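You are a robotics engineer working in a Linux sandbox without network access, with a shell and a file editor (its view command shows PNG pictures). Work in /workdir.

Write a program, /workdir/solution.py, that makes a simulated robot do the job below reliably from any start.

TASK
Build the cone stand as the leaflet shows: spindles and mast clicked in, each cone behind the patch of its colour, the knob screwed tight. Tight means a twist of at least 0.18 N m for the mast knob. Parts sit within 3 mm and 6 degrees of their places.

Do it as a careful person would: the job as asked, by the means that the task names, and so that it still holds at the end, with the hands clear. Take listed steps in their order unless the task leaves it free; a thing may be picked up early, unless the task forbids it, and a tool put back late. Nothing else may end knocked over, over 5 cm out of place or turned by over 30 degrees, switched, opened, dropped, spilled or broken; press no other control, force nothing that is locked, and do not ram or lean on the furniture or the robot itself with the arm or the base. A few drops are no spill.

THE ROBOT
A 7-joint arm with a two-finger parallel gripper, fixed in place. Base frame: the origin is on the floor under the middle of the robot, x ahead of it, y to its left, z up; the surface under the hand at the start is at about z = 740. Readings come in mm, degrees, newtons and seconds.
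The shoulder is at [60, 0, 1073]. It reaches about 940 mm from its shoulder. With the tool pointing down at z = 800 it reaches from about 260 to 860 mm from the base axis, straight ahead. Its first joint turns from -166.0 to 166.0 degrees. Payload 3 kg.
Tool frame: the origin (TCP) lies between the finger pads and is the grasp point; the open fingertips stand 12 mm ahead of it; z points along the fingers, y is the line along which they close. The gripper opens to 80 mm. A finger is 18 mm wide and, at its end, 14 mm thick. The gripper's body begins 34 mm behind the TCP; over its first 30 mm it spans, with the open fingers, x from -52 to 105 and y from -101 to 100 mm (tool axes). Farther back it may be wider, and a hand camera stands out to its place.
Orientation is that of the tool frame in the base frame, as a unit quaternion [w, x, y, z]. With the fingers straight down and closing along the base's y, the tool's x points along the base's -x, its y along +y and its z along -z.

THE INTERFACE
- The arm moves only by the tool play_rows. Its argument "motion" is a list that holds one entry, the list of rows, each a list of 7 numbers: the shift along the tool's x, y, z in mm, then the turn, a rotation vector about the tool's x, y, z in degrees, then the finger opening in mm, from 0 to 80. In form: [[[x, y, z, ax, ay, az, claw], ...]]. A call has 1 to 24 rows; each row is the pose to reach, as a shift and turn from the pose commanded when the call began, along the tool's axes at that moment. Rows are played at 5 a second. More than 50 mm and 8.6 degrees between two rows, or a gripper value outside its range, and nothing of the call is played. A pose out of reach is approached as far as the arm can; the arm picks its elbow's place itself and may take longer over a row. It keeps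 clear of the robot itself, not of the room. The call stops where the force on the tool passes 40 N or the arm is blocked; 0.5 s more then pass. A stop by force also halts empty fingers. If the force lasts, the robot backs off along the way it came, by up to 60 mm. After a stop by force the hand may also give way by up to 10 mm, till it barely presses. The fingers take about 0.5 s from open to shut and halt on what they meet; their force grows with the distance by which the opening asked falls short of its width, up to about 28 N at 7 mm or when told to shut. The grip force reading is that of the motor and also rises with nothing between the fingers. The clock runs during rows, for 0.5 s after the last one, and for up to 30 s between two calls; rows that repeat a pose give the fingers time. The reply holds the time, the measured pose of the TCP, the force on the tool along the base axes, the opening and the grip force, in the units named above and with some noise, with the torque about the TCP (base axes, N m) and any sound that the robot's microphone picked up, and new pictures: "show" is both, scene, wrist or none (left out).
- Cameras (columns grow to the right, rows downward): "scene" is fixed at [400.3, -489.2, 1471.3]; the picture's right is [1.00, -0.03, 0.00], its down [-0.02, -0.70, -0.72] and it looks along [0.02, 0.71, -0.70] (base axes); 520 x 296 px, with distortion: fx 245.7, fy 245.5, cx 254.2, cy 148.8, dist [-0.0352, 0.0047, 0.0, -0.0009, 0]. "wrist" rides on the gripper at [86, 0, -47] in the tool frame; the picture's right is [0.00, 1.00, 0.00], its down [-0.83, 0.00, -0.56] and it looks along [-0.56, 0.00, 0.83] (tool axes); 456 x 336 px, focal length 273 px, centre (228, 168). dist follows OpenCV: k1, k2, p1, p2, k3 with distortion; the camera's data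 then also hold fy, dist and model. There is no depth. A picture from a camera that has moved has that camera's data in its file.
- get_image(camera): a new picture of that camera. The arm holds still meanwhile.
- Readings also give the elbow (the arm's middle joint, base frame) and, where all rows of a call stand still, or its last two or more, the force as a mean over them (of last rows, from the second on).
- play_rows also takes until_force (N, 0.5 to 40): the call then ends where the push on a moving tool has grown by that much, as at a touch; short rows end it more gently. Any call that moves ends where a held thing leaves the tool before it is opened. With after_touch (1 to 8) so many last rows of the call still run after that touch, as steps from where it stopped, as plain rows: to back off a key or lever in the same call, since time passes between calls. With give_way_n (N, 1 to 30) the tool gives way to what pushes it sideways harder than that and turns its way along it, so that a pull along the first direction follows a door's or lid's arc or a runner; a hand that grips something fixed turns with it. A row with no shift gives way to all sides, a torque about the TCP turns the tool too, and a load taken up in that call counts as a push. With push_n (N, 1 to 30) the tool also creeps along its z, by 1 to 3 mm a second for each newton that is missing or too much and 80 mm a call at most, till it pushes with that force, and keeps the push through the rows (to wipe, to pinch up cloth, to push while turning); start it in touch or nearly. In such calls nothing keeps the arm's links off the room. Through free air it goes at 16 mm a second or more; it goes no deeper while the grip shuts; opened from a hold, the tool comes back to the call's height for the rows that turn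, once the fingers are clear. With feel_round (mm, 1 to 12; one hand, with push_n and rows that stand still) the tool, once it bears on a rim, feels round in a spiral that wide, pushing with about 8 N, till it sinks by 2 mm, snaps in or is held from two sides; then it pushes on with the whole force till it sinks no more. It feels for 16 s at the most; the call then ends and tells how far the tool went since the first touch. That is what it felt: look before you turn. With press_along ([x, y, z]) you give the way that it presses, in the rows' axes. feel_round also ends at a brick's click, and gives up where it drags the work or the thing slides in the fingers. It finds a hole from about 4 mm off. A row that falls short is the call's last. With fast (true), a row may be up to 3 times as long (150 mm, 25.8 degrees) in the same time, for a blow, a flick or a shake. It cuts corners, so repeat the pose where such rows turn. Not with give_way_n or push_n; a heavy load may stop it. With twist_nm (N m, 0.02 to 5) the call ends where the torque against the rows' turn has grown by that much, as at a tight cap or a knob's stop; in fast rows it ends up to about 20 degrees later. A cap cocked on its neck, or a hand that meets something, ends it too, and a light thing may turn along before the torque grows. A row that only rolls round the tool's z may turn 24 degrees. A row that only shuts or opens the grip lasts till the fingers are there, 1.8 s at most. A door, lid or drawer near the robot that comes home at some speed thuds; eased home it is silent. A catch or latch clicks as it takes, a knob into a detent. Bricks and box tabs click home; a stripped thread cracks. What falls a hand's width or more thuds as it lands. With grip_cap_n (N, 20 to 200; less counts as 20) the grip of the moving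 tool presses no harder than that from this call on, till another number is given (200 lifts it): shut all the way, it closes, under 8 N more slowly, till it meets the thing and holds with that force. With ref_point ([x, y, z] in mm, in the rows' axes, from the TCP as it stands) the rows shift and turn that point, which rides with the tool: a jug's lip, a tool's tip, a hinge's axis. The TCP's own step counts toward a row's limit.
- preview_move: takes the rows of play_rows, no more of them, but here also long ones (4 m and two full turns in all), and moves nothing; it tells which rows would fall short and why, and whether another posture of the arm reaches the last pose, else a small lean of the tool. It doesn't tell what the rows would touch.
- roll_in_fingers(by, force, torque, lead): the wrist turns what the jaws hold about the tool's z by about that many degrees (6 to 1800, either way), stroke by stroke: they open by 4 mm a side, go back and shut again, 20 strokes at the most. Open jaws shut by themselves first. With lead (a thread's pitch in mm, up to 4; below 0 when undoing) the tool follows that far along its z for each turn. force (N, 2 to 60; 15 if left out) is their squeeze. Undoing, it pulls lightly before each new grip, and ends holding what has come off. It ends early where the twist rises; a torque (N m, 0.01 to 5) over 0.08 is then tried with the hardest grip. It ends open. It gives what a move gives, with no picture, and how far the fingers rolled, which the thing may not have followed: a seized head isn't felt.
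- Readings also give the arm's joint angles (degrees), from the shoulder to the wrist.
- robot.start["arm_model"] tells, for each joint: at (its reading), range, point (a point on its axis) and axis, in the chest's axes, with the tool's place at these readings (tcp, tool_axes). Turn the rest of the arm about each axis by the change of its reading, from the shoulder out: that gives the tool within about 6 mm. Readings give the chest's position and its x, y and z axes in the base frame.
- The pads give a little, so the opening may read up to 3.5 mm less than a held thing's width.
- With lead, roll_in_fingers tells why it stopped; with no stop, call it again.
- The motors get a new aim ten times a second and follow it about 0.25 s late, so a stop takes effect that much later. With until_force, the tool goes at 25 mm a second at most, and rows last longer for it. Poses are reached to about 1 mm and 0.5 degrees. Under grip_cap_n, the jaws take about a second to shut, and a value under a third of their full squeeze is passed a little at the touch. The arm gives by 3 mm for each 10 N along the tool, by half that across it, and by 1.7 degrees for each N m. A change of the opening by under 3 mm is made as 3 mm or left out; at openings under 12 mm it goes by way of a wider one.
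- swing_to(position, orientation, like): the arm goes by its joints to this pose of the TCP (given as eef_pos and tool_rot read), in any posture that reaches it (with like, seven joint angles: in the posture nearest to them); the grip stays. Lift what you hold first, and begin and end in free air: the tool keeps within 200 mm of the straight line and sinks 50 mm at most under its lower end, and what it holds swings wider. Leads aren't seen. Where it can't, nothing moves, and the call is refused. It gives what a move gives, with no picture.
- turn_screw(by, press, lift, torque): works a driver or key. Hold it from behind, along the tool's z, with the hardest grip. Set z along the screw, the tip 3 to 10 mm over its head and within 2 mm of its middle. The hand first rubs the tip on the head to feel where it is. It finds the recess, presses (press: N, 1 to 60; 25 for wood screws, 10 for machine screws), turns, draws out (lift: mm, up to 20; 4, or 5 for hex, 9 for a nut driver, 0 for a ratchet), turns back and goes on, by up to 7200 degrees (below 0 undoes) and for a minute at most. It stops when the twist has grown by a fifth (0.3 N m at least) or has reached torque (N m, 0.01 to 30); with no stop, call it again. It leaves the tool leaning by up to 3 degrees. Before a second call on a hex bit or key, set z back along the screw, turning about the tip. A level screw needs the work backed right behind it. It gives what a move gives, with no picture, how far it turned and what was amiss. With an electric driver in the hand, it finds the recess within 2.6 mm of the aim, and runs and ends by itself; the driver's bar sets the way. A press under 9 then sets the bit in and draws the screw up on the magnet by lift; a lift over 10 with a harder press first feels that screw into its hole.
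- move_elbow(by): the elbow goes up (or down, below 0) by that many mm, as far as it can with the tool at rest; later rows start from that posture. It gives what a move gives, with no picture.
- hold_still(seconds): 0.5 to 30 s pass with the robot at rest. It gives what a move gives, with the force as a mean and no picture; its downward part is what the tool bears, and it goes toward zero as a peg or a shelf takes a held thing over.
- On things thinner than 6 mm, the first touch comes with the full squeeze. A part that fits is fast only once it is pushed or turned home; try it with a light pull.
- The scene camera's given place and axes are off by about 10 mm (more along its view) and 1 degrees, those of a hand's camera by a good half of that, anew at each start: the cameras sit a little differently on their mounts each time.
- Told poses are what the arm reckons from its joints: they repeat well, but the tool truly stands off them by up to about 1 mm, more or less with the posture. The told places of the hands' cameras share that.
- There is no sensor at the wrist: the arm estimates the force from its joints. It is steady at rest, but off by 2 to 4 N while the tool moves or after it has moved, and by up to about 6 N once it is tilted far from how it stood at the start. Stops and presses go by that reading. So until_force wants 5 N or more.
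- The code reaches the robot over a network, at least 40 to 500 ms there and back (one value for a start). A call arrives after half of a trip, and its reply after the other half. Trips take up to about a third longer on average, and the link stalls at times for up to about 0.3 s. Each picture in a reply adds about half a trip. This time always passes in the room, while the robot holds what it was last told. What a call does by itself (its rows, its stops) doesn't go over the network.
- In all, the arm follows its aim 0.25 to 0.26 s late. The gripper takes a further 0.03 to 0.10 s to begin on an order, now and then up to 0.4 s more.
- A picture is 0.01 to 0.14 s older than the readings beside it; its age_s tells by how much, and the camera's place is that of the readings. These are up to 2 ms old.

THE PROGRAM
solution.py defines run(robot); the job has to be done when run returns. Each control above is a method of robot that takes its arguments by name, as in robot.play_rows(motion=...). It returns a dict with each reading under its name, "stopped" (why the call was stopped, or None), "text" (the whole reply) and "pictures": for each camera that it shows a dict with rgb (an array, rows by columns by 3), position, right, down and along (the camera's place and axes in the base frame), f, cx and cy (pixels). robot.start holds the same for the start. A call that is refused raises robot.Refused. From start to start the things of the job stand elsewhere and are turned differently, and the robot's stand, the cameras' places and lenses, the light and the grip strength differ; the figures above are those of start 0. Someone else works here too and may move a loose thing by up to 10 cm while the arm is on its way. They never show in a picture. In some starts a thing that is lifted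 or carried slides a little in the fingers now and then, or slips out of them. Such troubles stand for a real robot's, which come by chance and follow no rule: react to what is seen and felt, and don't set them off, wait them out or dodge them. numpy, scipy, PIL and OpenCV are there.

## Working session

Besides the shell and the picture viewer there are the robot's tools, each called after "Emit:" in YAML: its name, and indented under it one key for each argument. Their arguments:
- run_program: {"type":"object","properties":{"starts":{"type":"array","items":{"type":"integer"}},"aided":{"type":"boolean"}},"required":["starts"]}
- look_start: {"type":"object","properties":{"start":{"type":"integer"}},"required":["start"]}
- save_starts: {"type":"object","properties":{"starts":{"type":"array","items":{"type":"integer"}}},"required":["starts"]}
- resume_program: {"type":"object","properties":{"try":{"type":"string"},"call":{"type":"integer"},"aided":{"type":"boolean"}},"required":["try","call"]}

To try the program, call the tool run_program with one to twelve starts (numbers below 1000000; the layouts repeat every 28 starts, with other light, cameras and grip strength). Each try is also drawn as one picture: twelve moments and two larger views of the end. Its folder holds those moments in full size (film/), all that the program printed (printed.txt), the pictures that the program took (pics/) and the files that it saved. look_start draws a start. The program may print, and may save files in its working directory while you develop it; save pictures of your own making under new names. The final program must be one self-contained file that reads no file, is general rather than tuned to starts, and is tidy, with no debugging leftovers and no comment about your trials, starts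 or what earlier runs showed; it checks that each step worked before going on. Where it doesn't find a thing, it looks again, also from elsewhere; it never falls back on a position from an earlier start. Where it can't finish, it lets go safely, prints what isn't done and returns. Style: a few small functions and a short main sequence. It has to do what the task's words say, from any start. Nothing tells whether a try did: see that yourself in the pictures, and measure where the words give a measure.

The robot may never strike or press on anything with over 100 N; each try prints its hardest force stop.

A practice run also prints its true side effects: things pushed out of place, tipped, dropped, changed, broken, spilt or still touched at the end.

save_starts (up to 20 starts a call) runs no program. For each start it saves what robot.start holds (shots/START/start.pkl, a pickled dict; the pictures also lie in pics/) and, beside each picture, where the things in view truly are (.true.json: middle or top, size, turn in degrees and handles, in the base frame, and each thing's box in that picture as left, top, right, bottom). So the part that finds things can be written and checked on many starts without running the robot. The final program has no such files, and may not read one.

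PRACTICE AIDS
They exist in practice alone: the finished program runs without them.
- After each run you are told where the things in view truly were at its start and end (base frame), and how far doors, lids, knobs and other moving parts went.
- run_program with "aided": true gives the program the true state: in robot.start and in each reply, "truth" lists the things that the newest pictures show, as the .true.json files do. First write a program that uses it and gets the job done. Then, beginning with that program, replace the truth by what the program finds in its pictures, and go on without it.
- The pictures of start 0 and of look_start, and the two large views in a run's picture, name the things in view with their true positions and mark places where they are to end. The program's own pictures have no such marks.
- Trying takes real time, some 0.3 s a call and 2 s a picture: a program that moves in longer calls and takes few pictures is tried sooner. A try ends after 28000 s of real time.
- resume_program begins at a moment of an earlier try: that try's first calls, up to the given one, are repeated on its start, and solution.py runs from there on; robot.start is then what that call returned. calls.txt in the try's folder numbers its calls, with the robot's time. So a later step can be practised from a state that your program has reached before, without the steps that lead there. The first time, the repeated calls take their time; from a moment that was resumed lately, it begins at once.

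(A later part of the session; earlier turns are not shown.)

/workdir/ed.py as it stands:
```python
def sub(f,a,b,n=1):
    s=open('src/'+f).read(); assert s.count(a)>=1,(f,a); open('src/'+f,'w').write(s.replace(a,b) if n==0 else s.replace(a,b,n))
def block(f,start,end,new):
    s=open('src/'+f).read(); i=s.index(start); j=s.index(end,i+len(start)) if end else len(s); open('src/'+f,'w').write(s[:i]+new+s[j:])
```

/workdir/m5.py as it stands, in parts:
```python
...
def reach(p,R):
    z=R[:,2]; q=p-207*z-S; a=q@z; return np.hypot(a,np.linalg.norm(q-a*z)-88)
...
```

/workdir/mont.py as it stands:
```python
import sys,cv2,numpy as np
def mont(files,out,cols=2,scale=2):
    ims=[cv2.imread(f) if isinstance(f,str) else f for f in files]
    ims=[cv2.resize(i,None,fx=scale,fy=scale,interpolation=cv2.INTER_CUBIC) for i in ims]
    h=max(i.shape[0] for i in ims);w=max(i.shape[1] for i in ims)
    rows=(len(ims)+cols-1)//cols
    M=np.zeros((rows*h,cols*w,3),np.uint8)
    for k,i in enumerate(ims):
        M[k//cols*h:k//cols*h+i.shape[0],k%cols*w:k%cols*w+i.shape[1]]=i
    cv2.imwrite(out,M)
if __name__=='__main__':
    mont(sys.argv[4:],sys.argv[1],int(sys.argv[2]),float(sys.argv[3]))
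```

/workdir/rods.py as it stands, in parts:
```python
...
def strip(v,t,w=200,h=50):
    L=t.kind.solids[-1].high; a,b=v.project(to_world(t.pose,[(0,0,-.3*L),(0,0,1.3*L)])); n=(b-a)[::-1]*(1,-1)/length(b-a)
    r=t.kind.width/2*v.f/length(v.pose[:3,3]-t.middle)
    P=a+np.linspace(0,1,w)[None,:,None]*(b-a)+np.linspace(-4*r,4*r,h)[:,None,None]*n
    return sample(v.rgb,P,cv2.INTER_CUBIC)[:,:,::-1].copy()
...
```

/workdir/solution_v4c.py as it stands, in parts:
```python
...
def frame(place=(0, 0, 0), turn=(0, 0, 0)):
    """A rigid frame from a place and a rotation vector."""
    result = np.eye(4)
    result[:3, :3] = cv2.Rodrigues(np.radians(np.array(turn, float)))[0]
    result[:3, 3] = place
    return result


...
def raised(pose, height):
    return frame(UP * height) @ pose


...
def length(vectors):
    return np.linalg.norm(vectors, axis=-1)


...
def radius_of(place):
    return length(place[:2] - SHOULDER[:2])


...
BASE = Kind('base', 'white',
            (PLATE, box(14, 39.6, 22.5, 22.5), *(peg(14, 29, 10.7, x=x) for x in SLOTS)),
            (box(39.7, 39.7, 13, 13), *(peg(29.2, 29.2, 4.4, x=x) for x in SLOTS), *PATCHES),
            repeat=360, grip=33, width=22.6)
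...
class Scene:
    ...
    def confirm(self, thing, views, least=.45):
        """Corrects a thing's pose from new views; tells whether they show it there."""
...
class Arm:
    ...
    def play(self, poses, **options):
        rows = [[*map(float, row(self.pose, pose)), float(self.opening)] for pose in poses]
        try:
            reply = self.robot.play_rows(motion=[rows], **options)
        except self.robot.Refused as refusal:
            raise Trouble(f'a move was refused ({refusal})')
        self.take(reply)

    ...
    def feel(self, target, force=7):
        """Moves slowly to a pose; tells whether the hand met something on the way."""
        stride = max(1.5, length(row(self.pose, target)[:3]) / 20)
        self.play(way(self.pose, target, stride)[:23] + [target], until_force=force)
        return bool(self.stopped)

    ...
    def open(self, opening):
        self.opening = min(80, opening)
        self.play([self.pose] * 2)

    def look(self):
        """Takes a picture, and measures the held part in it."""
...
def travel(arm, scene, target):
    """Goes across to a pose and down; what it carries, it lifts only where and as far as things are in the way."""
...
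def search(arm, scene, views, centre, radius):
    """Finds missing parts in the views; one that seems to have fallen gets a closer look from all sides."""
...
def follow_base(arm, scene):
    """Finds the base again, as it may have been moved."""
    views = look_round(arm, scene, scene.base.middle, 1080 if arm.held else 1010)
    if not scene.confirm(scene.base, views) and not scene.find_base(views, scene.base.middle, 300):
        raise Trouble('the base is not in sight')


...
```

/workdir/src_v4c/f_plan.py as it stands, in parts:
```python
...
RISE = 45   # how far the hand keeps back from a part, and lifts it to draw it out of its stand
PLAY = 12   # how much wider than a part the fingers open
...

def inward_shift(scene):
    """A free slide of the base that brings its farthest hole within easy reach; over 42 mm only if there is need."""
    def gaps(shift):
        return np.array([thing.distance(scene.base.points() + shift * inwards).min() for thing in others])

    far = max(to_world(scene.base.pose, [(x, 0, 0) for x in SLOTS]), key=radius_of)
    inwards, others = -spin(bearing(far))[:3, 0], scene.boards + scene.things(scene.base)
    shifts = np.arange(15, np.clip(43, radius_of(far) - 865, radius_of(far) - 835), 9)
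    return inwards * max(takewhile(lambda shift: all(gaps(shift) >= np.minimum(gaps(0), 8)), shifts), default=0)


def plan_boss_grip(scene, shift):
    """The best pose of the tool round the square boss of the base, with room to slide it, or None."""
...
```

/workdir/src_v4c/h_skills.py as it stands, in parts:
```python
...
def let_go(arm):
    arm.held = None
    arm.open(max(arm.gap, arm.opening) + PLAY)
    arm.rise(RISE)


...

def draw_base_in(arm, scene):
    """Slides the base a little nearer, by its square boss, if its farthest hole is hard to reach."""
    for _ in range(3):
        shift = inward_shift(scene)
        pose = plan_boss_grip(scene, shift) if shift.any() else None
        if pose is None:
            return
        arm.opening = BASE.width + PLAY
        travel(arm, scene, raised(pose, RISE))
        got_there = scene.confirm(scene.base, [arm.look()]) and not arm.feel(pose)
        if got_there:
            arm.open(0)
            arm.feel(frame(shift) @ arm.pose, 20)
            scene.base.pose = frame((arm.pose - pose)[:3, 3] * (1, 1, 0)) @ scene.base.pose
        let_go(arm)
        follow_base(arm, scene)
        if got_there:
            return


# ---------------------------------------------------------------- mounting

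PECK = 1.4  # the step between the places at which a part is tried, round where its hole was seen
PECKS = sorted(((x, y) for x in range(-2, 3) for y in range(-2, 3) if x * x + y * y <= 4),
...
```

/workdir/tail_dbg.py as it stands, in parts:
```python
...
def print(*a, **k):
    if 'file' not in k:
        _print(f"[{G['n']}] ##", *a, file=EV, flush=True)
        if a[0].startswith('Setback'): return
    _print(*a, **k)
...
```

```bash
cd /workdir; python3 - <<'P'
from ed import *
sub('f_plan.py','def inward_shift(scene):\n    """A free slide of the base that brings its farthest hole within easy reach; over 42 mm only if there is need."""',
 'def inward_shift(scene, slid):\n    """A free slide of the base that brings its farthest hole within easy reach; over 42 mm in all only at need."""')
sub('f_plan.py','np.clip(43, radius_of(far) - 865','np.clip(43 - slid, radius_of(far) - 865')
block('h_skills.py','def draw_base_in(arm, scene):','\n\n# ---------------------------------------------------------------- mounting','''def slide_base(arm, scene, pose, shift):
    """Grips the square boss, takes some of the base's weight off the table and slides it; tells how far it went."""
    arm.opening = BASE.width + PLAY
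    travel(arm, scene, raised(pose, RISE))
    if not scene.confirm(scene.base, [arm.look()]) or arm.feel(pose):
        return 0
    arm.open(0)
    lifted = raised(arm.pose, 2.5)
    arm.play([lifted] * 3)
    arm.feel(frame(shift) @ lifted, 25)
    shift = (arm.pose - lifted)[:3, 3] * (1, 1, 0)
    scene.base.pose = frame(shift) @ scene.base.pose
    return length(shift)


def draw_base_in(arm, scene):
    """Brings the base a little nearer as long as its farthest hole is hard to reach."""
    slid = 0
    for _ in range(4):
        shift = inward_shift(scene, slid)
        pose = plan_boss_grip(scene, shift) if shift.any() else None
        if pose is None:
            return
        with suppress(Trouble):
            slid += slide_base(arm, scene, pose, shift)
        let_go(arm)
        follow_base(arm, scene)
''')
P
OMP_NUM_THREADS=1 python3 mock2.py 22 | tail -2; ./build.sh; awk 'length>120' src/*.py; rm -rf src_v4d; cp -r src src_v4d; python3 ends.py 2>&1 | tail -1; cat ends.py
```

```text
The cone stand is built.
22 432 calls 890 s sim 27 s cpu
1842 solution.py
IndexError: list index out of range
import sys,glob,cv2,numpy as np
from mont import mont
ims=[]
for d in sorted(glob.glob(f'runs/{sys.argv[1]}_start*'),key=lambda d:int(d.split('start')[1])):
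    f=sorted(glob.glob(d+'/pics/*wrist.png'))
    for k in eval(sys.argv[2]) if len(sys.argv)>2 else (-3,):
        im=cv2.imread(f[k]); cv2.putText(im,d.split('start')[1],(4,20),0,.7,(255,0,0),2); ims.append(im)
mont(ims,'v/a.png',4,.85)
```

```bash
cd /workdir; python3 ends.py 034 "(-3,)"
```

```text
(no output)
```

View /workdir/v/a.png

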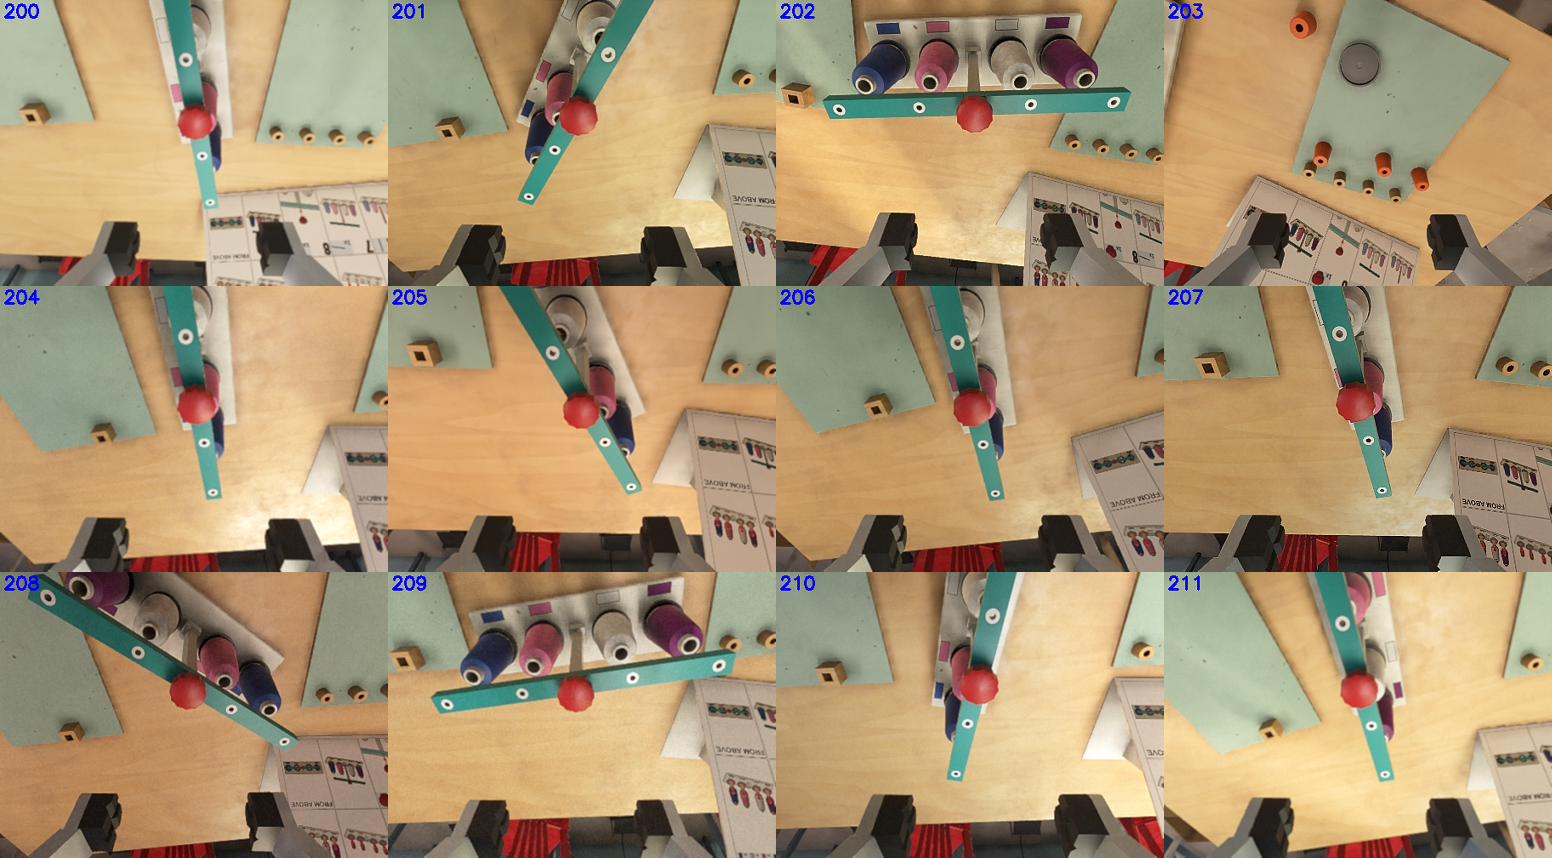

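Emit:
run_program:
  starts: [231,212,213,214,215,216,217,218,219,220,221,222]

```text
start 231: the program ran to its end; ended at 1525 s after 617 calls; force stops 0; side effects: none; picture: runs/038_start231/film.png
truly, at the start (base frame, mm): cone stand base middle [775.0, 323.0, 760.0], turned 34.0 degrees; cone dish middle [305.0, 540.0, 752.0], turned 124.0 degrees; cone holder middle [495.0, 348.0, 757.0], turned 161.0 degrees; overlock cone middle [845.0, 196.0, 798.0], turned -12.0 degrees; cone dish middle [407.0, 414.0, 752.0], turned -45.0 degrees; cone holder middle [475.0, 586.0, 765.0], turned -45.0 degrees; overlock cone middle [788.0, 124.0, 798.0], turned -45.0 degrees; cone dish middle [397.0, 581.0, 752.0], turned -140.0 degrees; cone holder middle [426.0, 641.0, 765.0], turned -88.0 degrees; overlock cone middle [923.0, 131.0, 798.0], turned -45.0 degrees; cone dish middle [511.0, 449.0, 752.0], turned 128.0 degrees; cone holder middle [561.0, 525.0, 765.0], turned -35.0 degrees; overlock cone middle [852.0, 60.0, 798.0], turned -45.0 degrees; thread guide bar middle [937.0, 39.0, 754.0], turned 45.0 degrees; spindle middle [521.0, 632.0, 788.0], turned -45.0 degrees; spindle middle [561.0, 592.0, 788.0], turned -45.0 degrees
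truly, at the end (base frame, mm): cone stand base middle [741.0, 307.0, 760.0], turned 33.0 degrees; cone dish middle [642.0, 242.0, 774.0], turned 12.0 degrees; overlock cone middle [641.0, 242.0, 823.0], turned 11.0 degrees; cone dish middle [780.0, 333.0, 774.0], turned -133.0 degrees; overlock cone middle [700.0, 279.0, 823.0], turned -31.0 degrees; cone dish middle [700.0, 280.0, 774.0], turned -142.0 degrees; overlock cone middle [780.0, 333.0, 823.0], turned -25.0 degrees; overlock cone middle [839.0, 371.0, 823.0], turned -88.0 degrees; thread guide bar middle [740.0, 306.0, 925.0], turned 37.0 degrees; square mast middle [741.0, 307.0, 846.0], turned -146.0 degrees; mast knob middle [741.0, 307.0, 942.0], turned -63.0 degrees; cone board middle [873.0, 103.0, 758.0], turned -45.0 degrees
Stopped: a guide bar does not show at its place. Not done: the last check.

start 212: the program ran to its end; ended at 1381 s after 641 calls; force stops 0; side effects: none; picture: runs/038_start212/film.png
truly, at the start (base frame, mm): cone stand base middle [515.0, 266.0, 760.0], turned 62.0 degrees; cone dish middle [172.0, 377.0, 752.0], turned 37.0 degrees; cone holder middle [392.0, 482.0, 765.0], turned 62.0 degrees; overlock cone middle [718.0, 124.0, 798.0], turned -45.0 degrees; cone dish middle [305.0, 312.0, 752.0], turned 156.0 degrees; cone holder middle [334.0, 515.0, 765.0], turned -45.0 degrees; overlock cone middle [647.0, 53.0, 798.0], turned -45.0 degrees; cone dish middle [264.0, 469.0, 752.0], turned -45.0 degrees; cone holder middle [444.0, 385.0, 752.0], turned -129.0 degrees; overlock cone middle [781.0, 60.0, 798.0], turned -45.0 degrees; cone dish middle [330.0, 416.0, 752.0], turned -9.0 degrees; cone holder middle [388.0, 321.0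, 752.0], turned -141.0 degrees; overlock cone middle [711.0, -11.0, 798.0], turned -45.0 degrees; thread guide bar middle [841.0, 33.0, 754.0], turned -133.0 degrees; spindle middle [340.0, 600.0, 788.0], turned -45.0 degrees; spindle middle [380.0, 561.0, 788.0], turned -45.0 degrees
truly, at the end (base frame, mm): cone stand base middle [516.0, 266.0, 760.0], turned 62.0 degrees; cone dish middle [462.0, 161.0, 774.0], turned 28.0 degrees; cone holder middle [538.0, 308.0, 790.0], turned 42.0 degrees; overlock cone middle [463.0, 160.0, 823.0], turned -16.0 degrees; cone dish middle [539.0, 308.0, 774.0], turned 162.0 degrees; overlock cone middle [494.0, 223.0, 823.0], turned -16.0 degrees; cone dish middle [494.0, 223.0, 774.0], turned -18.0 degrees; overlock cone middle [540.0, 309.0, 823.0], turned -22.0 degrees; cone dish middle [571.0, 370.0, 774.0], turned -30.0 degrees; overlock cone middle [572.0, 369.0, 823.0], turned -14.0 degrees; thread guide bar middle [516.0, 266.0, 925.0], turned -117.0 degrees; spindle middle [538.0, 308.0, 794.0], turned -59.0 degrees; square mast middle [516.0, 266.0, 846.0], turned -28.0 degrees; mast knob middle [516.0, 266.0, 942.0], turned 14.0 degrees; spindle board middle [311.0, 453.0, 755.0], turned -45.0 degrees; cone board middle [732.0, 32.0, 758.0], turned -45.0 degrees
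Setback: the spindle is not where it was.
The cone stand is built.

start 213: the program ran to its end; ended at 1442 s after 629 calls; force stops 0; side effects: none; picture: runs/038_start213/film.png
truly, at the start (base frame, mm): cone stand base middle [728.0, 316.0, 760.0], turned 66.0 degrees; cone dish middle [340.0, 408.0, 752.0], turned -42.0 degrees; cone holder middle [442.0, 558.0, 765.0], turned -66.0 degrees; overlock cone middle [859.0, 129.0, 798.0], turned -50.0 degrees; cone dish middle [410.0, 301.0, 752.0], turned -105.0 degrees; cone holder middle [488.0, 520.0, 765.0], turned -44.0 degrees; overlock cone middle [782.0, 65.0, 798.0], turned -50.0 degrees; cone dish middle [368.0, 506.0, 752.0], turned -115.0 degrees; cone holder middle [513.0, 320.0, 752.0], turned 62.0 degrees; overlock cone middle [920.0, 70.0, 798.0], turned 136.0 degrees; cone dish middle [438.0, 448.0, 752.0], turned -133.0 degrees; cone holder middle [550.0, 447.0, 765.0], turned -42.0 degrees; overlock cone middle [840.0, -4.0, 798.0], turned -50.0 degrees; thread guide bar middle [923.0, -33.0, 754.0], turned 40.0 degrees; spindle middle [469.0, 608.0, 788.0], turned -42.0 degrees; spindle middle [510.0, 570.0, 788.0], turned -42.0 degrees
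truly, at the end (base frame, mm): cone stand base middle [728.0, 316.0, 760.0], turned 66.0 degrees; cone dish middle [708.0, 272.0, 774.0], turned -74.0 degrees; overlock cone middle [681.0, 208.0, 823.0], turned -43.0 degrees; cone dish middle [747.0, 360.0, 774.0], turned -144.0 degrees; overlock cone middle [709.0, 272.0, 823.0], turned -28.0 degrees; cone dish middle [680.0, 208.0, 774.0], turned -101.0 degrees; overlock cone middle [748.0, 359.0, 823.0], turned 105.0 degrees; cone dish middle [776.0, 423.0, 774.0], turned -134.0 degrees; overlock cone middle [777.0, 423.0, 823.0], turned -65.0 degrees; thread guide bar middle [728.0, 316.0, 925.0], turned 66.0 degrees; square mast middle [728.0, 316.0, 846.0], turned -114.0 degrees; mast knob middle [728.0, 316.0, 942.0], turned -22.0 degrees; cone board middle [865.0, 36.0, 758.0], turned -50.0 degrees; spindle board middle [447.0, 459.0, 755.0], turned -42.0 degrees
Setback: the dish is not where it was.
The cone stand is built.

start 214: the program ran to its end; ended at 1275 s after 590 calls; force stops 0; side effects: none; picture: runs/038_start214/film.png
truly, at the start (base frame, mm): cone stand base middle [704.0, 267.0, 760.0], turned -128.0 degrees; cone dish middle [258.0, 389.0, 752.0], turned 126.0 degrees; cone holder middle [401.0, 514.0, 765.0], turned -94.0 degrees; overlock cone middle [795.0, 103.0, 798.0], turned -22.0 degrees; cone dish middle [377.0, 288.0, 752.0], turned 27.0 degrees; cone holder middle [296.0, 450.0, 765.0], turned -122.0 degrees; overlock cone middle [729.0, 47.0, 798.0], turned -50.0 degrees; cone dish middle [352.0, 427.0, 752.0], turned -39.0 degrees; cone holder middle [527.0, 351.0, 752.0], turned -140.0 degrees; overlock cone middle [855.0, 41.0, 798.0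], turned 97.0 degrees; cone dish middle [421.0, 370.0, 752.0], turned -39.0 degrees; cone holder middle [453.0, 316.0, 765.0], turned -43.0 degrees; overlock cone middle [788.0, -22.0, 798.0], turned -50.0 degrees; thread guide bar middle [870.0, -50.0, 754.0], turned 40.0 degrees; spindle middle [415.0, 566.0, 788.0], turned -39.0 degrees; spindle middle [458.0, 530.0, 788.0], turned -39.0 degrees
truly, at the end (base frame, mm): cone stand base middle [704.0, 267.0, 760.0], turned -128.0 degrees; cone dish middle [631.0, 174.0, 774.0], turned 78.0 degrees; cone holder middle [734.0, 305.0, 790.0], turned -119.0 degrees; overlock cone middle [777.0, 360.0, 823.0], turned 5.0 degrees; cone dish middle [734.0, 304.0, 774.0], turned 63.0 degrees; overlock cone middle [734.0, 304.0, 823.0], turned -38.0 degrees; cone dish middle [675.0, 230.0, 774.0], turned -87.0 degrees; overlock cone middle [675.0, 229.0, 823.0], turned 116.0 degrees; cone dish middle [777.0, 359.0, 774.0], turned 6.0 degrees; overlock cone middle [632.0, 173.0, 823.0], turned -30.0 degrees; thread guide bar middle [705.0, 267.0, 925.0], turned 52.0 degrees; square mast middle [704.0, 267.0, 846.0], turned -38.0 degrees; mast knob middle [704.0, 267.0, 942.0], turned -42.0 degrees; cone board middle [812.0, 18.0, 758.0], turned -50.0 degrees
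Setback: the holder is not where it was.
The cone stand is built.

start 215: the program ran to its end; ended at 1289 s after 590 calls; force stops 0; side effects: none; picture: runs/038_start215/film.png
truly, at the start (base frame, mm): cone stand base middle [610.0, 109.0, 760.0], turned -119.0 degrees; cone dish middle [264.0, 322.0, 752.0], turned 15.0 degrees; cone holder middle [514.0, 375.0, 765.0], turned -167.0 degrees; overlock cone middle [807.0, 27.0, 798.0], turned -38.0 degrees; cone dish middle [356.0, 206.0, 752.0], turned 30.0 degrees; cone holder middle [485.0, 177.0, 757.0], turned 64.0 degrees; overlock cone middle [746.0, -53.0, 798.0], turned -38.0 degrees; cone dish middle [395.0, 365.0, 752.0], turned 43.0 degrees; cone holder middle [513.0, 291.0, 765.0], turned 58.0 degrees; overlock cone middle [878.0, -28.0, 798.0], turned -38.0 degrees; cone dish middle [433.0, 299.0, 752.0], turned -45.0 degrees; cone holder middle [541.0, 332.0, 765.0], turned 34.0 degrees; overlock cone middle [817.0, -108.0, 798.0], turned -38.0 degrees; thread guide bar middle [904.0, -118.0, 754.0], turned 52.0 degrees; spindle middle [565.0, 375.0, 788.0], turned -45.0 degrees; square mast middle [887.0, 57.0, 840.0], turned -38.0 degrees
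truly, at the end (base frame, mm): cone stand base middle [610.0, 109.0, 760.0], turned -119.0 degrees; cone dish middle [554.0, 5.0, 774.0], turned -46.0 degrees; overlock cone middle [667.0, 213.0, 823.0], turned -13.0 degrees; cone dish middle [634.0, 151.0, 774.0], turned 11.0 degrees; overlock cone middle [633.0, 152.0, 823.0], turned -23.0 degrees; cone dish middle [587.0, 67.0, 774.0], turned 25.0 degrees; overlock cone middle [588.0, 67.0, 823.0], turned -36.0 degrees; cone dish middle [667.0, 212.0, 774.0], turned -97.0 degrees; overlock cone middle [553.0, 5.0, 823.0], turned -34.0 degrees; thread guide bar middle [610.0, 109.0, 925.0], turned 61.0 degrees; square mast middle [610.0, 109.0, 846.0], turned 61.0 degrees; mast knob middle [610.0, 109.0, 942.0], turned 95.0 degrees; cone board middle [833.0, -63.0, 758.0], turned -38.0 degrees; spindle board middle [417.0, 347.0, 755.0], turned -45.0 degrees
The cone stand is built.

start 216: the program ran to its end; ended at 1346 s after 557 calls; force stops 0; side effects: none; picture: runs/038_start216/film.png
truly, at the start (base frame, mm): cone stand base middle [592.0, 268.0, 760.0], turned 35.0 degrees; cone dish middle [181.0, 465.0, 752.0], turned 126.0 degrees; cone holder middle [245.0, 541.0, 765.0], turned -124.0 degrees; overlock cone middle [724.0, 154.0, 798.0], turned -40.0 degrees; cone dish middle [307.0, 613.0, 752.0], turned -141.0 degrees; cone holder middle [379.0, 571.0, 765.0], turned 169.0 degrees; overlock cone middle [659.0, 77.0, 798.0], turned -40.0 degrees; cone dish middle [291.0, 485.0, 752.0], turned -118.0 degrees; cone holder middle [482.0, 474.0, 765.0], turned -129.0 degrees; overlock cone middle [792.0, 95.0, 798.0], turned -40.0 degrees; cone dish middle [363.0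, 441.0, 752.0], turned -45.0 degrees; cone holder middle [417.0, 358.0, 752.0], turned 38.0 degrees; overlock cone middle [728.0, 19.0, 798.0], turned -40.0 degrees; thread guide bar middle [814.0, 5.0, 754.0], turned 50.0 degrees; spindle middle [375.0, 636.0, 788.0], turned -45.0 degrees; spindle middle [415.0, 596.0, 788.0], turned -45.0 degrees
truly, at the end (base frame, mm): cone stand base middle [592.0, 268.0, 760.0], turned 35.0 degrees; cone dish middle [553.0, 241.0, 774.0], turned 88.0 degrees; overlock cone middle [495.0, 200.0, 823.0], turned -10.0 degrees; cone dish middle [496.0, 201.0, 774.0], turned 117.0 degrees; overlock cone middle [553.0, 241.0, 823.0], turned -23.0 degrees; cone dish middle [631.0, 295.0, 774.0], turned -134.0 degrees; overlock cone middle [632.0, 296.0, 823.0], turned -16.0 degrees; cone dish middle [689.0, 335.0, 774.0], turned -112.0 degrees; overlock cone middle [689.0, 335.0, 823.0], turned -13.0 degrees; thread guide bar middle [592.0, 268.0, 925.0], turned 35.0 degrees; square mast middle [592.0, 268.0, 846.0], turned -55.0 degrees; mast knob middle [592.0, 268.0, 942.0], turned -50.0 degrees; cone board middle [745.0, 63.0, 758.0], turned -40.0 degrees
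The cone stand is built.

start 217: the program ran to its end; ended at 1208 s after 580 calls; force stops 0; side effects: none; picture: runs/038_start217/film.png
truly, at the start (base frame, mm): cone stand base middle [676.0, 267.0, 760.0], turned 24.0 degrees; cone dish middle [333.0, 516.0, 749.0], turned 124.0 degrees; cone holder middle [454.0, 549.0, 765.0], turned -40.0 degrees; overlock cone middle [835.0, 127.0, 798.0], turned -36.0 degrees; cone dish middle [351.0, 409.0, 752.0], turned -160.0 degrees; cone holder middle [474.0, 320.0, 765.0], turned 28.0 degrees; overlock cone middle [776.0, 46.0, 798.0], turned -36.0 degrees; cone dish middle [405.0, 469.0, 752.0], turned -45.0 degrees; cone holder middle [495.0, 471.0, 765.0], turned 25.0 degrees; overlock cone middle [908.0, 74.0, 798.0], turned -36.0 degrees; cone dish middle [469.0, 405.0, 752.0], turned -45.0 degrees; cone holder middle [548.0, 397.0, 765.0], turned -145.0 degrees; overlock cone middle [849.0, -7.0, 798.0], turned -36.0 degrees; thread guide bar middle [936.0, -15.0, 754.0], turned 54.0 degrees; spindle middle [481.0, 600.0, 788.0], turned -45.0 degrees; spindle middle [521.0, 561.0, 788.0], turned -45.0 degrees
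truly, at the end (base frame, mm): cone stand base middle [677.0, 267.0, 760.0], turned 24.0 degrees; cone dish middle [569.0, 218.0, 774.0], turned 32.0 degrees; overlock cone middle [569.0, 218.0, 823.0], turned -7.0 degrees; cone dish middle [633.0, 247.0, 774.0], turned 167.0 degrees; overlock cone middle [633.0, 247.0, 823.0], turned -18.0 degrees; cone dish middle [721.0, 287.0, 774.0], turned -73.0 degrees; overlock cone middle [720.0, 288.0, 823.0], turned -32.0 degrees; cone dish middle [784.0, 315.0, 774.0], turned -29.0 degrees; overlock cone middle [786.0, 316.0, 823.0], turned -24.0 degrees; thread guide bar middle [677.0, 267.0, 925.0], turned 24.0 degrees; square mast middle [677.0, 267.0, 846.0], turned 25.0 degrees; mast knob middle [677.0, 267.0, 942.0], turned -60.0 degrees; spindle board middle [452.0, 453.0, 755.0], turned -45.0 degrees; cone board middle [864.0, 38.0, 758.0], turned -36.0 degrees
The cone stand is built.

start 218: the program ran to its end; ended at 1812 s after 712 calls; force stops 0; side effects: none; picture: runs/038_start218/film.png
truly, at the start (base frame, mm): cone stand base middle [763.0, 292.0, 760.0], turned 45.0 degrees; cone dish middle [297.0, 496.0, 752.0], turned 9.0 degrees; cone holder middle [373.0, 593.0, 765.0], turned -106.0 degrees; overlock cone middle [832.0, 206.0, 798.0], turned -132.0 degrees; cone dish middle [389.0, 436.0, 752.0], turned -50.0 degrees; cone holder middle [409.0, 539.0, 765.0], turned -74.0 degrees; overlock cone middle [779.0, 136.0, 798.0], turned -49.0 degrees; cone dish middle [453.0, 492.0, 752.0], turned -145.0 degrees; cone holder middle [507.0, 559.0, 765.0], turned -50.0 degrees; overlock cone middle [914.0, 134.0, 798.0], turned -49.0 degrees; cone dish middle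 [501.0, 345.0, 744.0], turned 158.0 degrees; cone holder middle [430.0, 611.0, 765.0], turned 100.0 degrees; overlock cone middle [838.0, 68.0, 798.0], turned -49.0 degrees; thread guide bar middle [921.0, 41.0, 754.0], turned 41.0 degrees; spindle middle [593.0, 558.0, 788.0], turned -50.0 degrees; square mast middle [939.0, 215.0, 840.0], turned -49.0 degrees
truly, at the end (base frame, mm): cone stand base middle [732.0, 278.0, 760.0], turned 45.0 degrees; cone dish middle [649.0, 194.0, 774.0], turned -12.0 degrees; overlock cone middle [651.0, 193.0, 823.0], turned 174.0 degrees; cone dish middle [699.0, 244.0, 774.0], turned -82.0 degrees; overlock cone middle [698.0, 244.0, 823.0], turned -48.0 degrees; cone dish middle [766.0, 312.0, 774.0], turned -150.0 degrees; overlock cone middle [765.0, 312.0, 823.0], turned -34.0 degrees; cone dish middle [816.0, 361.0, 774.0], turned 143.0 degrees; overlock cone middle [815.0, 361.0, 823.0], turned -75.0 degrees; thread guide bar middle [732.0, 278.0, 925.0], turned 45.0 degrees; square mast middle [732.0, 278.0, 846.0], turned -135.0 degrees; mast knob middle [732.0, 278.0, 942.0], turned -50.0 degrees; cone board middle [862.0, 109.0, 758.0], turned -49.0 degrees
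Setback: the spindle is not where it was.
The cone stand is built.

start 219: the program ran to its end; ended at 1303 s after 636 calls; force stops 0; side effects: none; picture: runs/038_start219/film.png
truly, at the start (base frame, mm): cone stand base middle [665.0, 351.0, 760.0], turned 36.0 degrees; cone dish middle [262.0, 444.0, 752.0], turned -38.0 degrees; cone holder middle [399.0, 603.0, 765.0], turned -49.0 degrees; overlock cone middle [792.0, 150.0, 798.0], turned 90.0 degrees; cone dish middle [312.0, 368.0, 751.0], turned -109.0 degrees; cone holder middle [457.0, 322.0, 757.0], turned -114.0 degrees; overlock cone middle [743.0, 75.0, 798.0], turned -41.0 degrees; cone dish middle [343.0, 495.0, 752.0], turned -171.0 degrees; cone holder middle [429.0, 376.0, 765.0], turned -91.0 degrees; overlock cone middle [877.0, 91.0, 798.0], turned -41.0 degrees; cone dish middle [421.0, 452.0, 752.0], turned -49.0 degrees; cone holder middle [511.0, 508.0, 765.0], turned -45.0 degrees; overlock cone middle [811.0, 16.0, 798.0], turned -41.0 degrees; thread guide bar middle [897.0, 0.0, 754.0], turned 49.0 degrees; spindle middle [449.0, 645.0, 788.0], turned -49.0 degrees; spindle middle [485.0, 603.0, 788.0], turned -49.0 degrees
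truly, at the end (base frame, mm): cone stand base middle [665.0, 350.0, 760.0], turned 36.0 degrees; cone dish middle [569.0, 282.0, 774.0], turned -61.0 degrees; overlock cone middle [570.0, 281.0, 823.0], turned 116.0 degrees; cone dish middle [626.0, 322.0, 774.0], turned -68.0 degrees; overlock cone middle [627.0, 323.0, 823.0], turned -10.0 degrees; cone dish middle [704.0, 378.0, 774.0], turned 162.0 degrees; overlock cone middle [703.0, 378.0, 823.0], turned -71.0 degrees; cone dish middle [761.0, 419.0, 774.0], turned 18.0 degrees; overlock cone middle [760.0, 419.0, 823.0], turned -57.0 degrees; thread guide bar middle [666.0, 350.0, 925.0], turned 36.0 degrees; square mast middle [665.0, 350.0, 846.0], turned -54.0 degrees; mast knob middle [665.0, 350.0, 942.0], turned 131.0 degrees; spindle board middle [408.0, 499.0, 755.0], turned -50.0 degrees
Setback: the spindle is not where it was.
The cone stand is built.

start 220: the program ran to its end; ended at 1389 s after 617 calls; force stops 0; side effects: none; picture: runs/038_start220/film.png
truly, at the start (base frame, mm): cone stand base middle [688.0, 325.0, 760.0], turned -158.0 degrees; cone dish middle [263.0, 488.0, 751.0], turned 83.0 degrees; cone holder middle [493.0, 595.0, 765.0], turned 162.0 degrees; overlock cone middle [835.0, 207.0, 798.0], turned -45.0 degrees; cone dish middle [357.0, 446.0, 752.0], turned -85.0 degrees; cone holder middle [489.0, 361.0, 757.0], turned 39.0 degrees; overlock cone middle [765.0, 136.0, 798.0], turned -45.0 degrees; cone dish middle [405.0, 540.0, 752.0], turned -45.0 degrees; cone holder middle [510.0, 424.0, 765.0], turned -163.0 degrees; overlock cone middle [899.0, 143.0, 798.0], turned -45.0 degrees; cone dish middle [469.0, 476.0, 752.0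], turned -45.0 degrees; overlock cone middle [828.0, 72.0, 798.0], turned -45.0 degrees; thread guide bar middle [913.0, 51.0, 754.0], turned 45.0 degrees; square mast middle [919.0, 226.0, 840.0], turned -45.0 degrees; mast knob middle [745.0, 53.0, 758.0], turned -45.0 degrees; spindle board middle [452.0, 523.0, 755.0], turned -45.0 degrees
truly, at the end (base frame, mm): cone stand base middle [688.0, 325.0, 760.0], turned -158.0 degrees; cone dish middle [579.0, 281.0, 774.0], turned 105.0 degrees; overlock cone middle [797.0, 370.0, 823.0], turned -21.0 degrees; cone dish middle [644.0, 307.0, 774.0], turned -121.0 degrees; overlock cone middle [732.0, 343.0, 823.0], turned -37.0 degrees; cone dish middle [732.0, 343.0, 774.0], turned -60.0 degrees; overlock cone middle [644.0, 307.0, 823.0], turned -112.0 degrees; cone dish middle [797.0, 370.0, 774.0], turned -17.0 degrees; overlock cone middle [579.0, 281.0, 823.0], turned -28.0 degrees; thread guide bar middle [688.0, 326.0, 925.0], turned 22.0 degrees; square mast middle [688.0, 325.0, 846.0], turned 22.0 degrees; mast knob middle [688.0, 325.0, 942.0], turned -90.0 degrees; cone board middle [849.0, 115.0, 758.0], turned -45.0 degrees; spindle board middle [452.0, 523.0, 755.0], turned -45.0 degrees
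truly, parts that move: pink gift box right lid wing turns from 90 (shut) to 0 (open) degrees: 0 at the start, 0 to 0 on the way, 0 at the end; pink gift box right back ear turns from 90 (shut) to 0 (open) degrees: 0 at the start, 0 to 0 on the way, 0 at the end
Setback: the holder is not where it was.
The cone stand is built.

start 221: the program ran to its end; ended at 1452 s after 570 calls; force stops 0; side effects: none; picture: runs/038_start221/film.png
truly, at the start (base frame, mm): cone stand base middle [740.0, 273.0, 760.0], turned 34.0 degrees; cone dish middle [276.0, 365.0, 752.0], turned 133.0 degrees; cone holder middle [477.0, 252.0, 757.0], turned -2.0 degrees; overlock cone middle [796.0, 105.0, 798.0], turned -43.0 degrees; cone dish middle [342.0, 284.0, 752.0], turned -153.0 degrees; cone holder middle [399.0, 532.0, 765.0], turned 129.0 degrees; overlock cone middle [740.0, 28.0, 798.0], turned 115.0 degrees; cone dish middle [354.0, 462.0, 752.0], turned 162.0 degrees; cone holder middle [479.0, 440.0, 765.0], turned -45.0 degrees; overlock cone middle [861.0, 43.0, 798.0], turned -43.0 degrees; cone dish middle [413.0, 335.0, 752.0], turned 166.0 degrees; cone holder middle [519.0, 400.0, 765.0], turned -45.0 degrees; overlock cone middle [792.0, -29.0, 798.0], turned -43.0 degrees; thread guide bar middle [878.0, -48.0, 754.0], turned 47.0 degrees; spindle middle [446.0, 565.0, 788.0], turned -45.0 degrees; spindle middle [486.0, 525.0, 788.0], turned -45.0 degrees
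truly, at the end (base frame, mm): cone stand base middle [740.0, 273.0, 760.0], turned 34.0 degrees; cone dish middle [642.0, 207.0, 774.0], turned 85.0 degrees; overlock cone middle [642.0, 207.0, 823.0], turned -14.0 degrees; cone dish middle [780.0, 300.0, 774.0], turned 124.0 degrees; overlock cone middle [700.0, 246.0, 823.0], turned 125.0 degrees; cone dish middle [700.0, 246.0, 774.0], turned 152.0 degrees; overlock cone middle [780.0, 299.0, 823.0], turned -60.0 degrees; cone dish middle [837.0, 339.0, 774.0], turned 108.0 degrees; overlock cone middle [837.0, 338.0, 823.0], turned -110.0 degrees; thread guide bar middle [740.0, 273.0, 925.0], turned 34.0 degrees; square mast middle [740.0, 273.0, 846.0], turned -56.0 degrees; mast knob middle [740.0, 273.0, 942.0], turned -58.0 degrees; cone board middle [812.0, 14.0, 758.0], turned -43.0 degrees
The cone stand is built.

start 222: the program ran to its end; ended at 1255 s after 602 calls; force stops 0; side effects: none; picture: runs/038_start222/film.png
truly, at the start (base frame, mm): cone stand base middle [652.0, 333.0, 760.0], turned 68.0 degrees; cone dish middle [321.0, 462.0, 752.0], turned 6.0 degrees; cone holder middle [434.0, 649.0, 765.0], turned 17.0 degrees; overlock cone middle [817.0, 194.0, 798.0], turned 113.0 degrees; cone dish middle [402.0, 371.0, 752.0], turned -66.0 degrees; cone holder middle [475.0, 585.0, 765.0], turned -45.0 degrees; overlock cone middle [769.0, 125.0, 798.0], turned -44.0 degrees; cone dish middle [371.0, 573.0, 752.0], turned -106.0 degrees; cone holder middle [515.0, 546.0, 765.0], turned -45.0 degrees; overlock cone middle [906.0, 142.0, 798.0], turned 76.0 degrees; cone dish middle [506.0, 400.0, 750.0], turned 48.0 degrees; cone holder middle [551.0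, 468.0, 765.0], turned -12.0 degrees; overlock cone middle [834.0, 62.0, 798.0], turned -44.0 degrees; thread guide bar middle [922.0, 56.0, 754.0], turned -130.0 degrees; spindle middle [482.0, 671.0, 788.0], turned -45.0 degrees; spindle middle [521.0, 631.0, 788.0], turned -45.0 degrees
truly, at the end (base frame, mm): cone stand base middle [652.0, 333.0, 760.0], turned 68.0 degrees; cone dish middle [634.0, 288.0, 774.0], turned -29.0 degrees; overlock cone middle [608.0, 225.0, 823.0], turned 116.0 degrees; cone dish middle [670.0, 377.0, 774.0], turned -75.0 degrees; overlock cone middle [633.0, 289.0, 823.0], turned -27.0 degrees; cone dish middle [607.0, 224.0, 774.0], turned -102.0 degrees; cone holder middle [670.0, 378.0, 790.0], turned -63.0 degrees; overlock cone middle [671.0, 378.0, 823.0], turned 80.0 degrees; cone dish middle [697.0, 442.0, 774.0], turned 20.0 degrees; overlock cone middle [696.0, 442.0, 823.0], turned -47.0 degrees; thread guide bar middle [652.0, 334.0, 925.0], turned -112.0 degrees; square mast middle [652.0, 333.0, 846.0], turned -112.0 degrees; mast knob middle [652.0, 333.0, 942.0], turned -20.0 degrees; spindle board middle [453.0, 523.0, 755.0], turned -45.0 degrees; cone board middle [854.0, 105.0, 758.0], turned -44.0 degrees
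The cone stand is built.
```

```bash
cd /workdir; ls runs/038_start231/pics | grep png | tail -14 | tr '\n' ' '; python3 - <<'P'
import glob,cv2
from mont import mont
f=sorted(glob.glob('runs/038_start231/pics/*wrist.png'))[-12:]
ims=[]
for x in f:
    im=cv2.imread(x); cv2.putText(im,x.split('/')[-1][:3],(4,20),0,.7,(255,0,0),2); ims.append(im)
mont(ims,'v/a.png',4,.85)
P
tail -62 runs/038_start231/calls.txt | tr '\n' ';' | sed 's/ s play_rows//g'
```

```text
587_wrist.png 589_wrist.png 591_wrist.png 593_wrist.png 597_wrist.png 617_wrist.png 625_wrist.png 628_wrist.png 650_wrist.png 664_wrist.png 667_wrist.png 670_wrist.png 673_wrist.png 675_wrist.png 556 1247.7;557 1249.0;558 1250.5;559 1251.8;560 1253.1;561 1256.6;562 1257.9;563 1259.2;564 1260.5;565 1265.4;566 1267.3;567 1268.8;568 1270.1;569 1273.1;570 1275.0;571 1276.3;572 1281.8;573 1283.1;574 1284.4;575 1285.7;576 1287.2;577 1292.5;578 1294.6;579 1296.2;580 1297.5;581 1299.2;582 1300.7;583 1302.0;584 1303.5;585 1304.8;586 1306.1;587 1307.4;588 1308.9;589 1310.2;590 1311.7;591 1313.0;592 1314.3;593 1316.0;594 1319.1;595 1320.4;596 1321.7;597 1323.0;598 1325.2;599 1388.3 s roll_in_fingers;600 1449.9 s roll_in_fingers;601 1492.6 s roll_in_fingers;602 1493.9;603 1495.4;604 1496.7;605 1498.4;606 1503.2;607 1504.5;608 1508.0;609 1509.3;610 1510.6;611 1514.1;612 1515.4;613 1516.7;614 1520.2;615 1521.5;616 1523.5;617 1525.0;
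```

View /workdir/v/a.png

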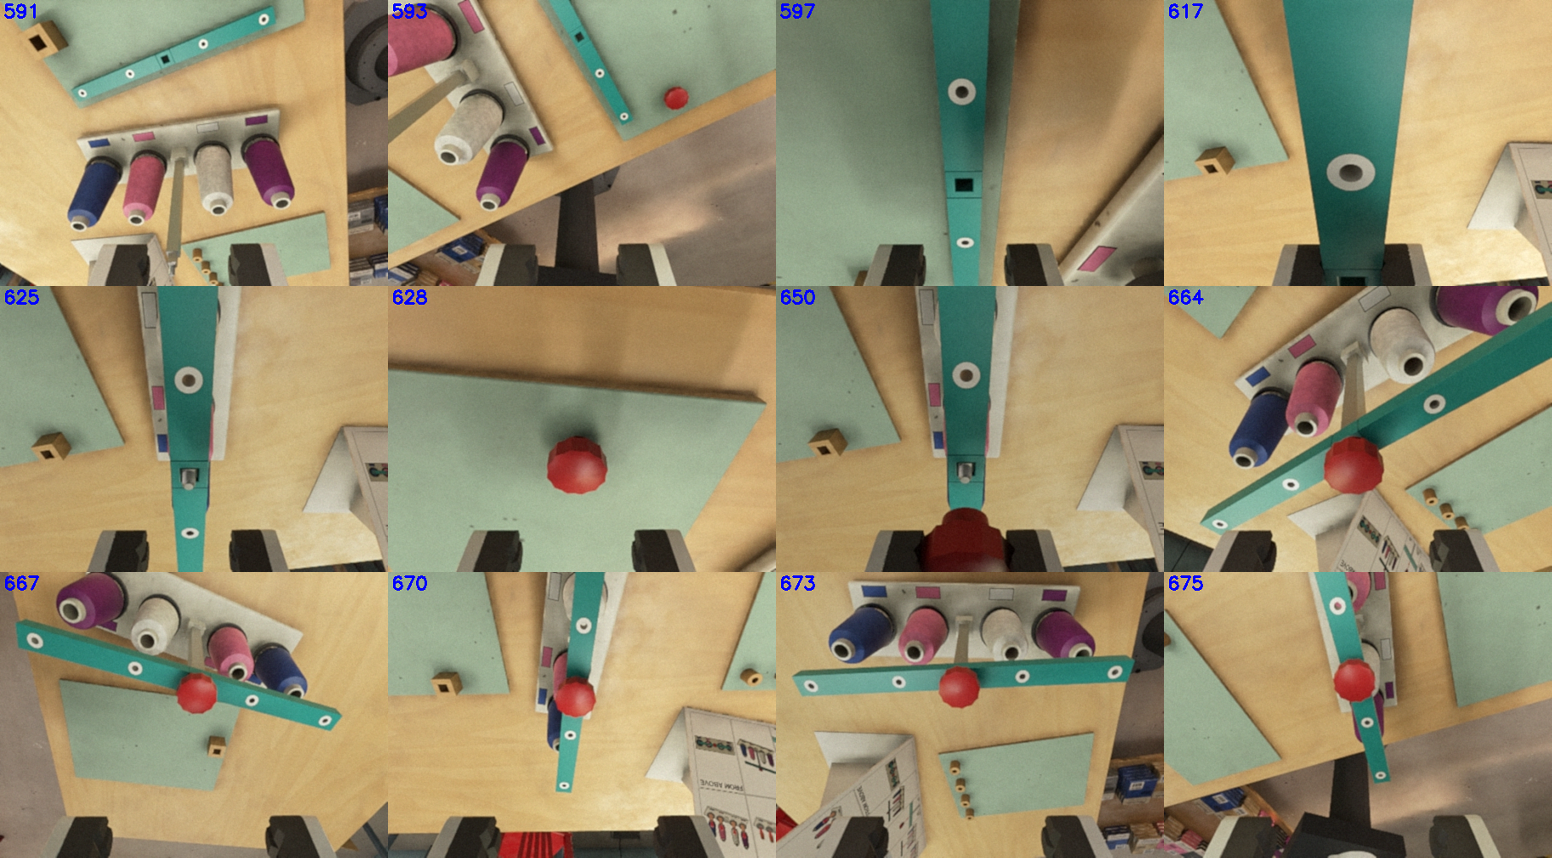

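```bash
cd /workdir; grep -n "^KNOB\|^BAR\|^MAST\|^STUD" -A3 src/b_parts.py; python3 - <<'P'
import glob,re
for f in sorted(glob.glob('runs/0[23][3891]*/ev.txt')):
    if not re.search(r'/0(28|29|33|19)_',f): continue
    L=open(f).read().split('\n'); i=[k for k,l in enumerate(L) if 'KNOB t=' in l]
    if not i: continue
    out=[re.sub(r' +',' ',re.sub(r'^\[\d+\]','',l)).strip()[:58] for l in L[i[-1]:] if re.search(r' in (True|False)|peck|push ',l)]
    sh=[re.search(r'q[\d.]+ \[.*?\] \[(.*?)\]',l).group(1).split()[-1] for l in L if 'shows_seated guide bar' in l]
    print(f[5:-7],out[:4],len(out),'bar',sh)
P
```

```text
119:MAST = Kind('mast', 'dull steel', (box(0, 165, 12.1, 12.1), box(165, 176.5, 7.8, 7.8), peg(176.5, 184.5, 2.5)),
120-            stand=(box(0, 28, 29.5, 29.5),), repeat=90,
121-            rests=(0, 90), leans=PROPPED, lays=(90,), grip=155, width=12, seat=14, entry=26)
122:STUD = replace(MAST, solids=MAST.solids[1:])
123:BAR = Kind('guide bar', (178, 16, .35), (box(0, 12, 260, 18),),
124-           (box(12, 12, 9.1, 9.1), *(peg(12, 12, 5, x=x) for x in SLOTS)),
125-           repeat=180, leans=(-36, -24, -14, -6, 6, 14, 24, 36), grip=7, width=18, seat=179, entry=20)
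126:KNOB = Kind('knob', (357, 9, .5), (peg(9.5, 19.7, 14.4), peg(0, 9.5, 9)), (peg(0, 0, 2.6),),
127-            rests=(0, 52, 90, 180), lays=(0, 15, 105), grip=19, width=29, seat=192, entry=7, slack=5)
128-LEAFLET = Kind('leaflet', 'white', (box(0, 310, 50, 430, x=23.5),))
129-EASEL = (box(-20, 310, 180, 450, x=94),)  # the room under and behind the leaflet
028_start84 ['in True [-0.3 0.1 4.8] [0.8, -1.4, 0.3]'] 1 bar ['1.1', '-0.3', '-0.3']
028_start85 ['in True [-0.1 -0.5 5.1] [1.7, -0.5, 2.9]'] 1 bar ['0.3', '0.1']
028_start86 ['in True [-0.2 0.2 5. ] [0.0, 1.3, -0.2]'] 1 bar ['-0.2', '-0.1']
028_start87 ['in True [-0.2 0.3 5.4] [0.3, 0.7, 1.1]'] 1 bar ['-0.3', '-0.1']
028_start89 ['in True [-0.3 0.4 4.9] [-1.5, 0.4, 0.8]'] 1 bar ['0.1', '0.1']
028_start90 ['in True [0.1 0.2 5.1] [0.9, -1.7, 1.1]'] 1 bar ['0.3', '0.3']
028_start92 ['in True [-0.1 -0.7 5.1] [0.3, -1.2, 0.8]'] 1 bar ['-0.', '-0.3']
028_start93 ['in True [-0.4 -0.1 4.7] [-1.1, -1.3, 0.1]'] 1 bar ['0.4', '0.3']
028_start95 ['in True [-0.2 -0.5 4.5] [-0.2, 0.4, 0.9]'] 1 bar ['0.', '0.1']
028_start96 ['in True [-0.6 0.4 4.9] [0.1, -1.0, 0.4]'] 1 bar ['0.', '0.']
028_start97 ['in True [-0.1 0.3 5. ] [-0.1, 0.2, 1.2]'] 1 bar ['-0.1', '-0.1']
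028_start99 ['in True [-0.5 -0.1 5.1] [0.7, -0.8, 0.0]'] 1 bar ['0.', '-0.1']
029_start116 ['in True [-0. 0.4 4.8] [-2.6, 0.1, 1.1]'] 1 bar ['0.4', '0.3']
029_start119 ['in True [0.1 0.6 5.3] [2.1, 1.8, 1.1]'] 1 bar ['-0.1', '-0.1']
029_start122 ['in True [-0.1 0.1 4.9] [-3.1, 1.1, 1.1]'] 1 bar ['0.', '-0.1']
029_start126 ['in True [ 0.4 -0.6 4.7] [0.5, -0.5, 1.3]'] 1 bar ['0.1', '1.3']
029_start129 ['in True [ 0.4 -0.8 4.1] [0.9, 0.9, 0.8]'] 1 bar ['0.', '-0.4']
029_start130 ['in True [-0.3 -0.2 4.9] [-0.7, 0.7, 1.3]'] 1 bar ['-0.2', '0.']
029_start131 ['in True [-0.6 0. 4.7] [-1.8, 1.4, -1.7]'] 1 bar ['0.', '-0.1']
029_start132 ['in True [-0.1 -0. 5. ] [-1.5, -1.7, 0.0]'] 1 bar ['0.3', '0.2']
029_start134 ['in True [ 0.3 -0.5 4.9] [0.5, 0.0, 0.4]'] 1 bar ['0.', '0.']
029_start137 ['in True [0.2 0.3 4.5] [-1.7, 0.1, 2.2]'] 1 bar ['0.', '-0.2']
029_start139 ['in True [ 0. -0.1 5. ] [0.1, -0.1, 0.4]'] 1 bar ['0.2', '0.2']
033_start119 ['in True [-0.8 0.2 4.9] [-1.2, 2.1, 0.2]'] 1 bar ['0.1', '-0.2']
033_start134 ['in True [ 0.1 -0.3 4.6] [0.4, -0.1, 0.2]'] 1 bar ['-0.4', '-0.3']
033_start162 ['in True [-0.2 -0.5 5.1] [-0.6, -0.9, 0.7]'] 1 bar ['-0.1', '-0.3']
```

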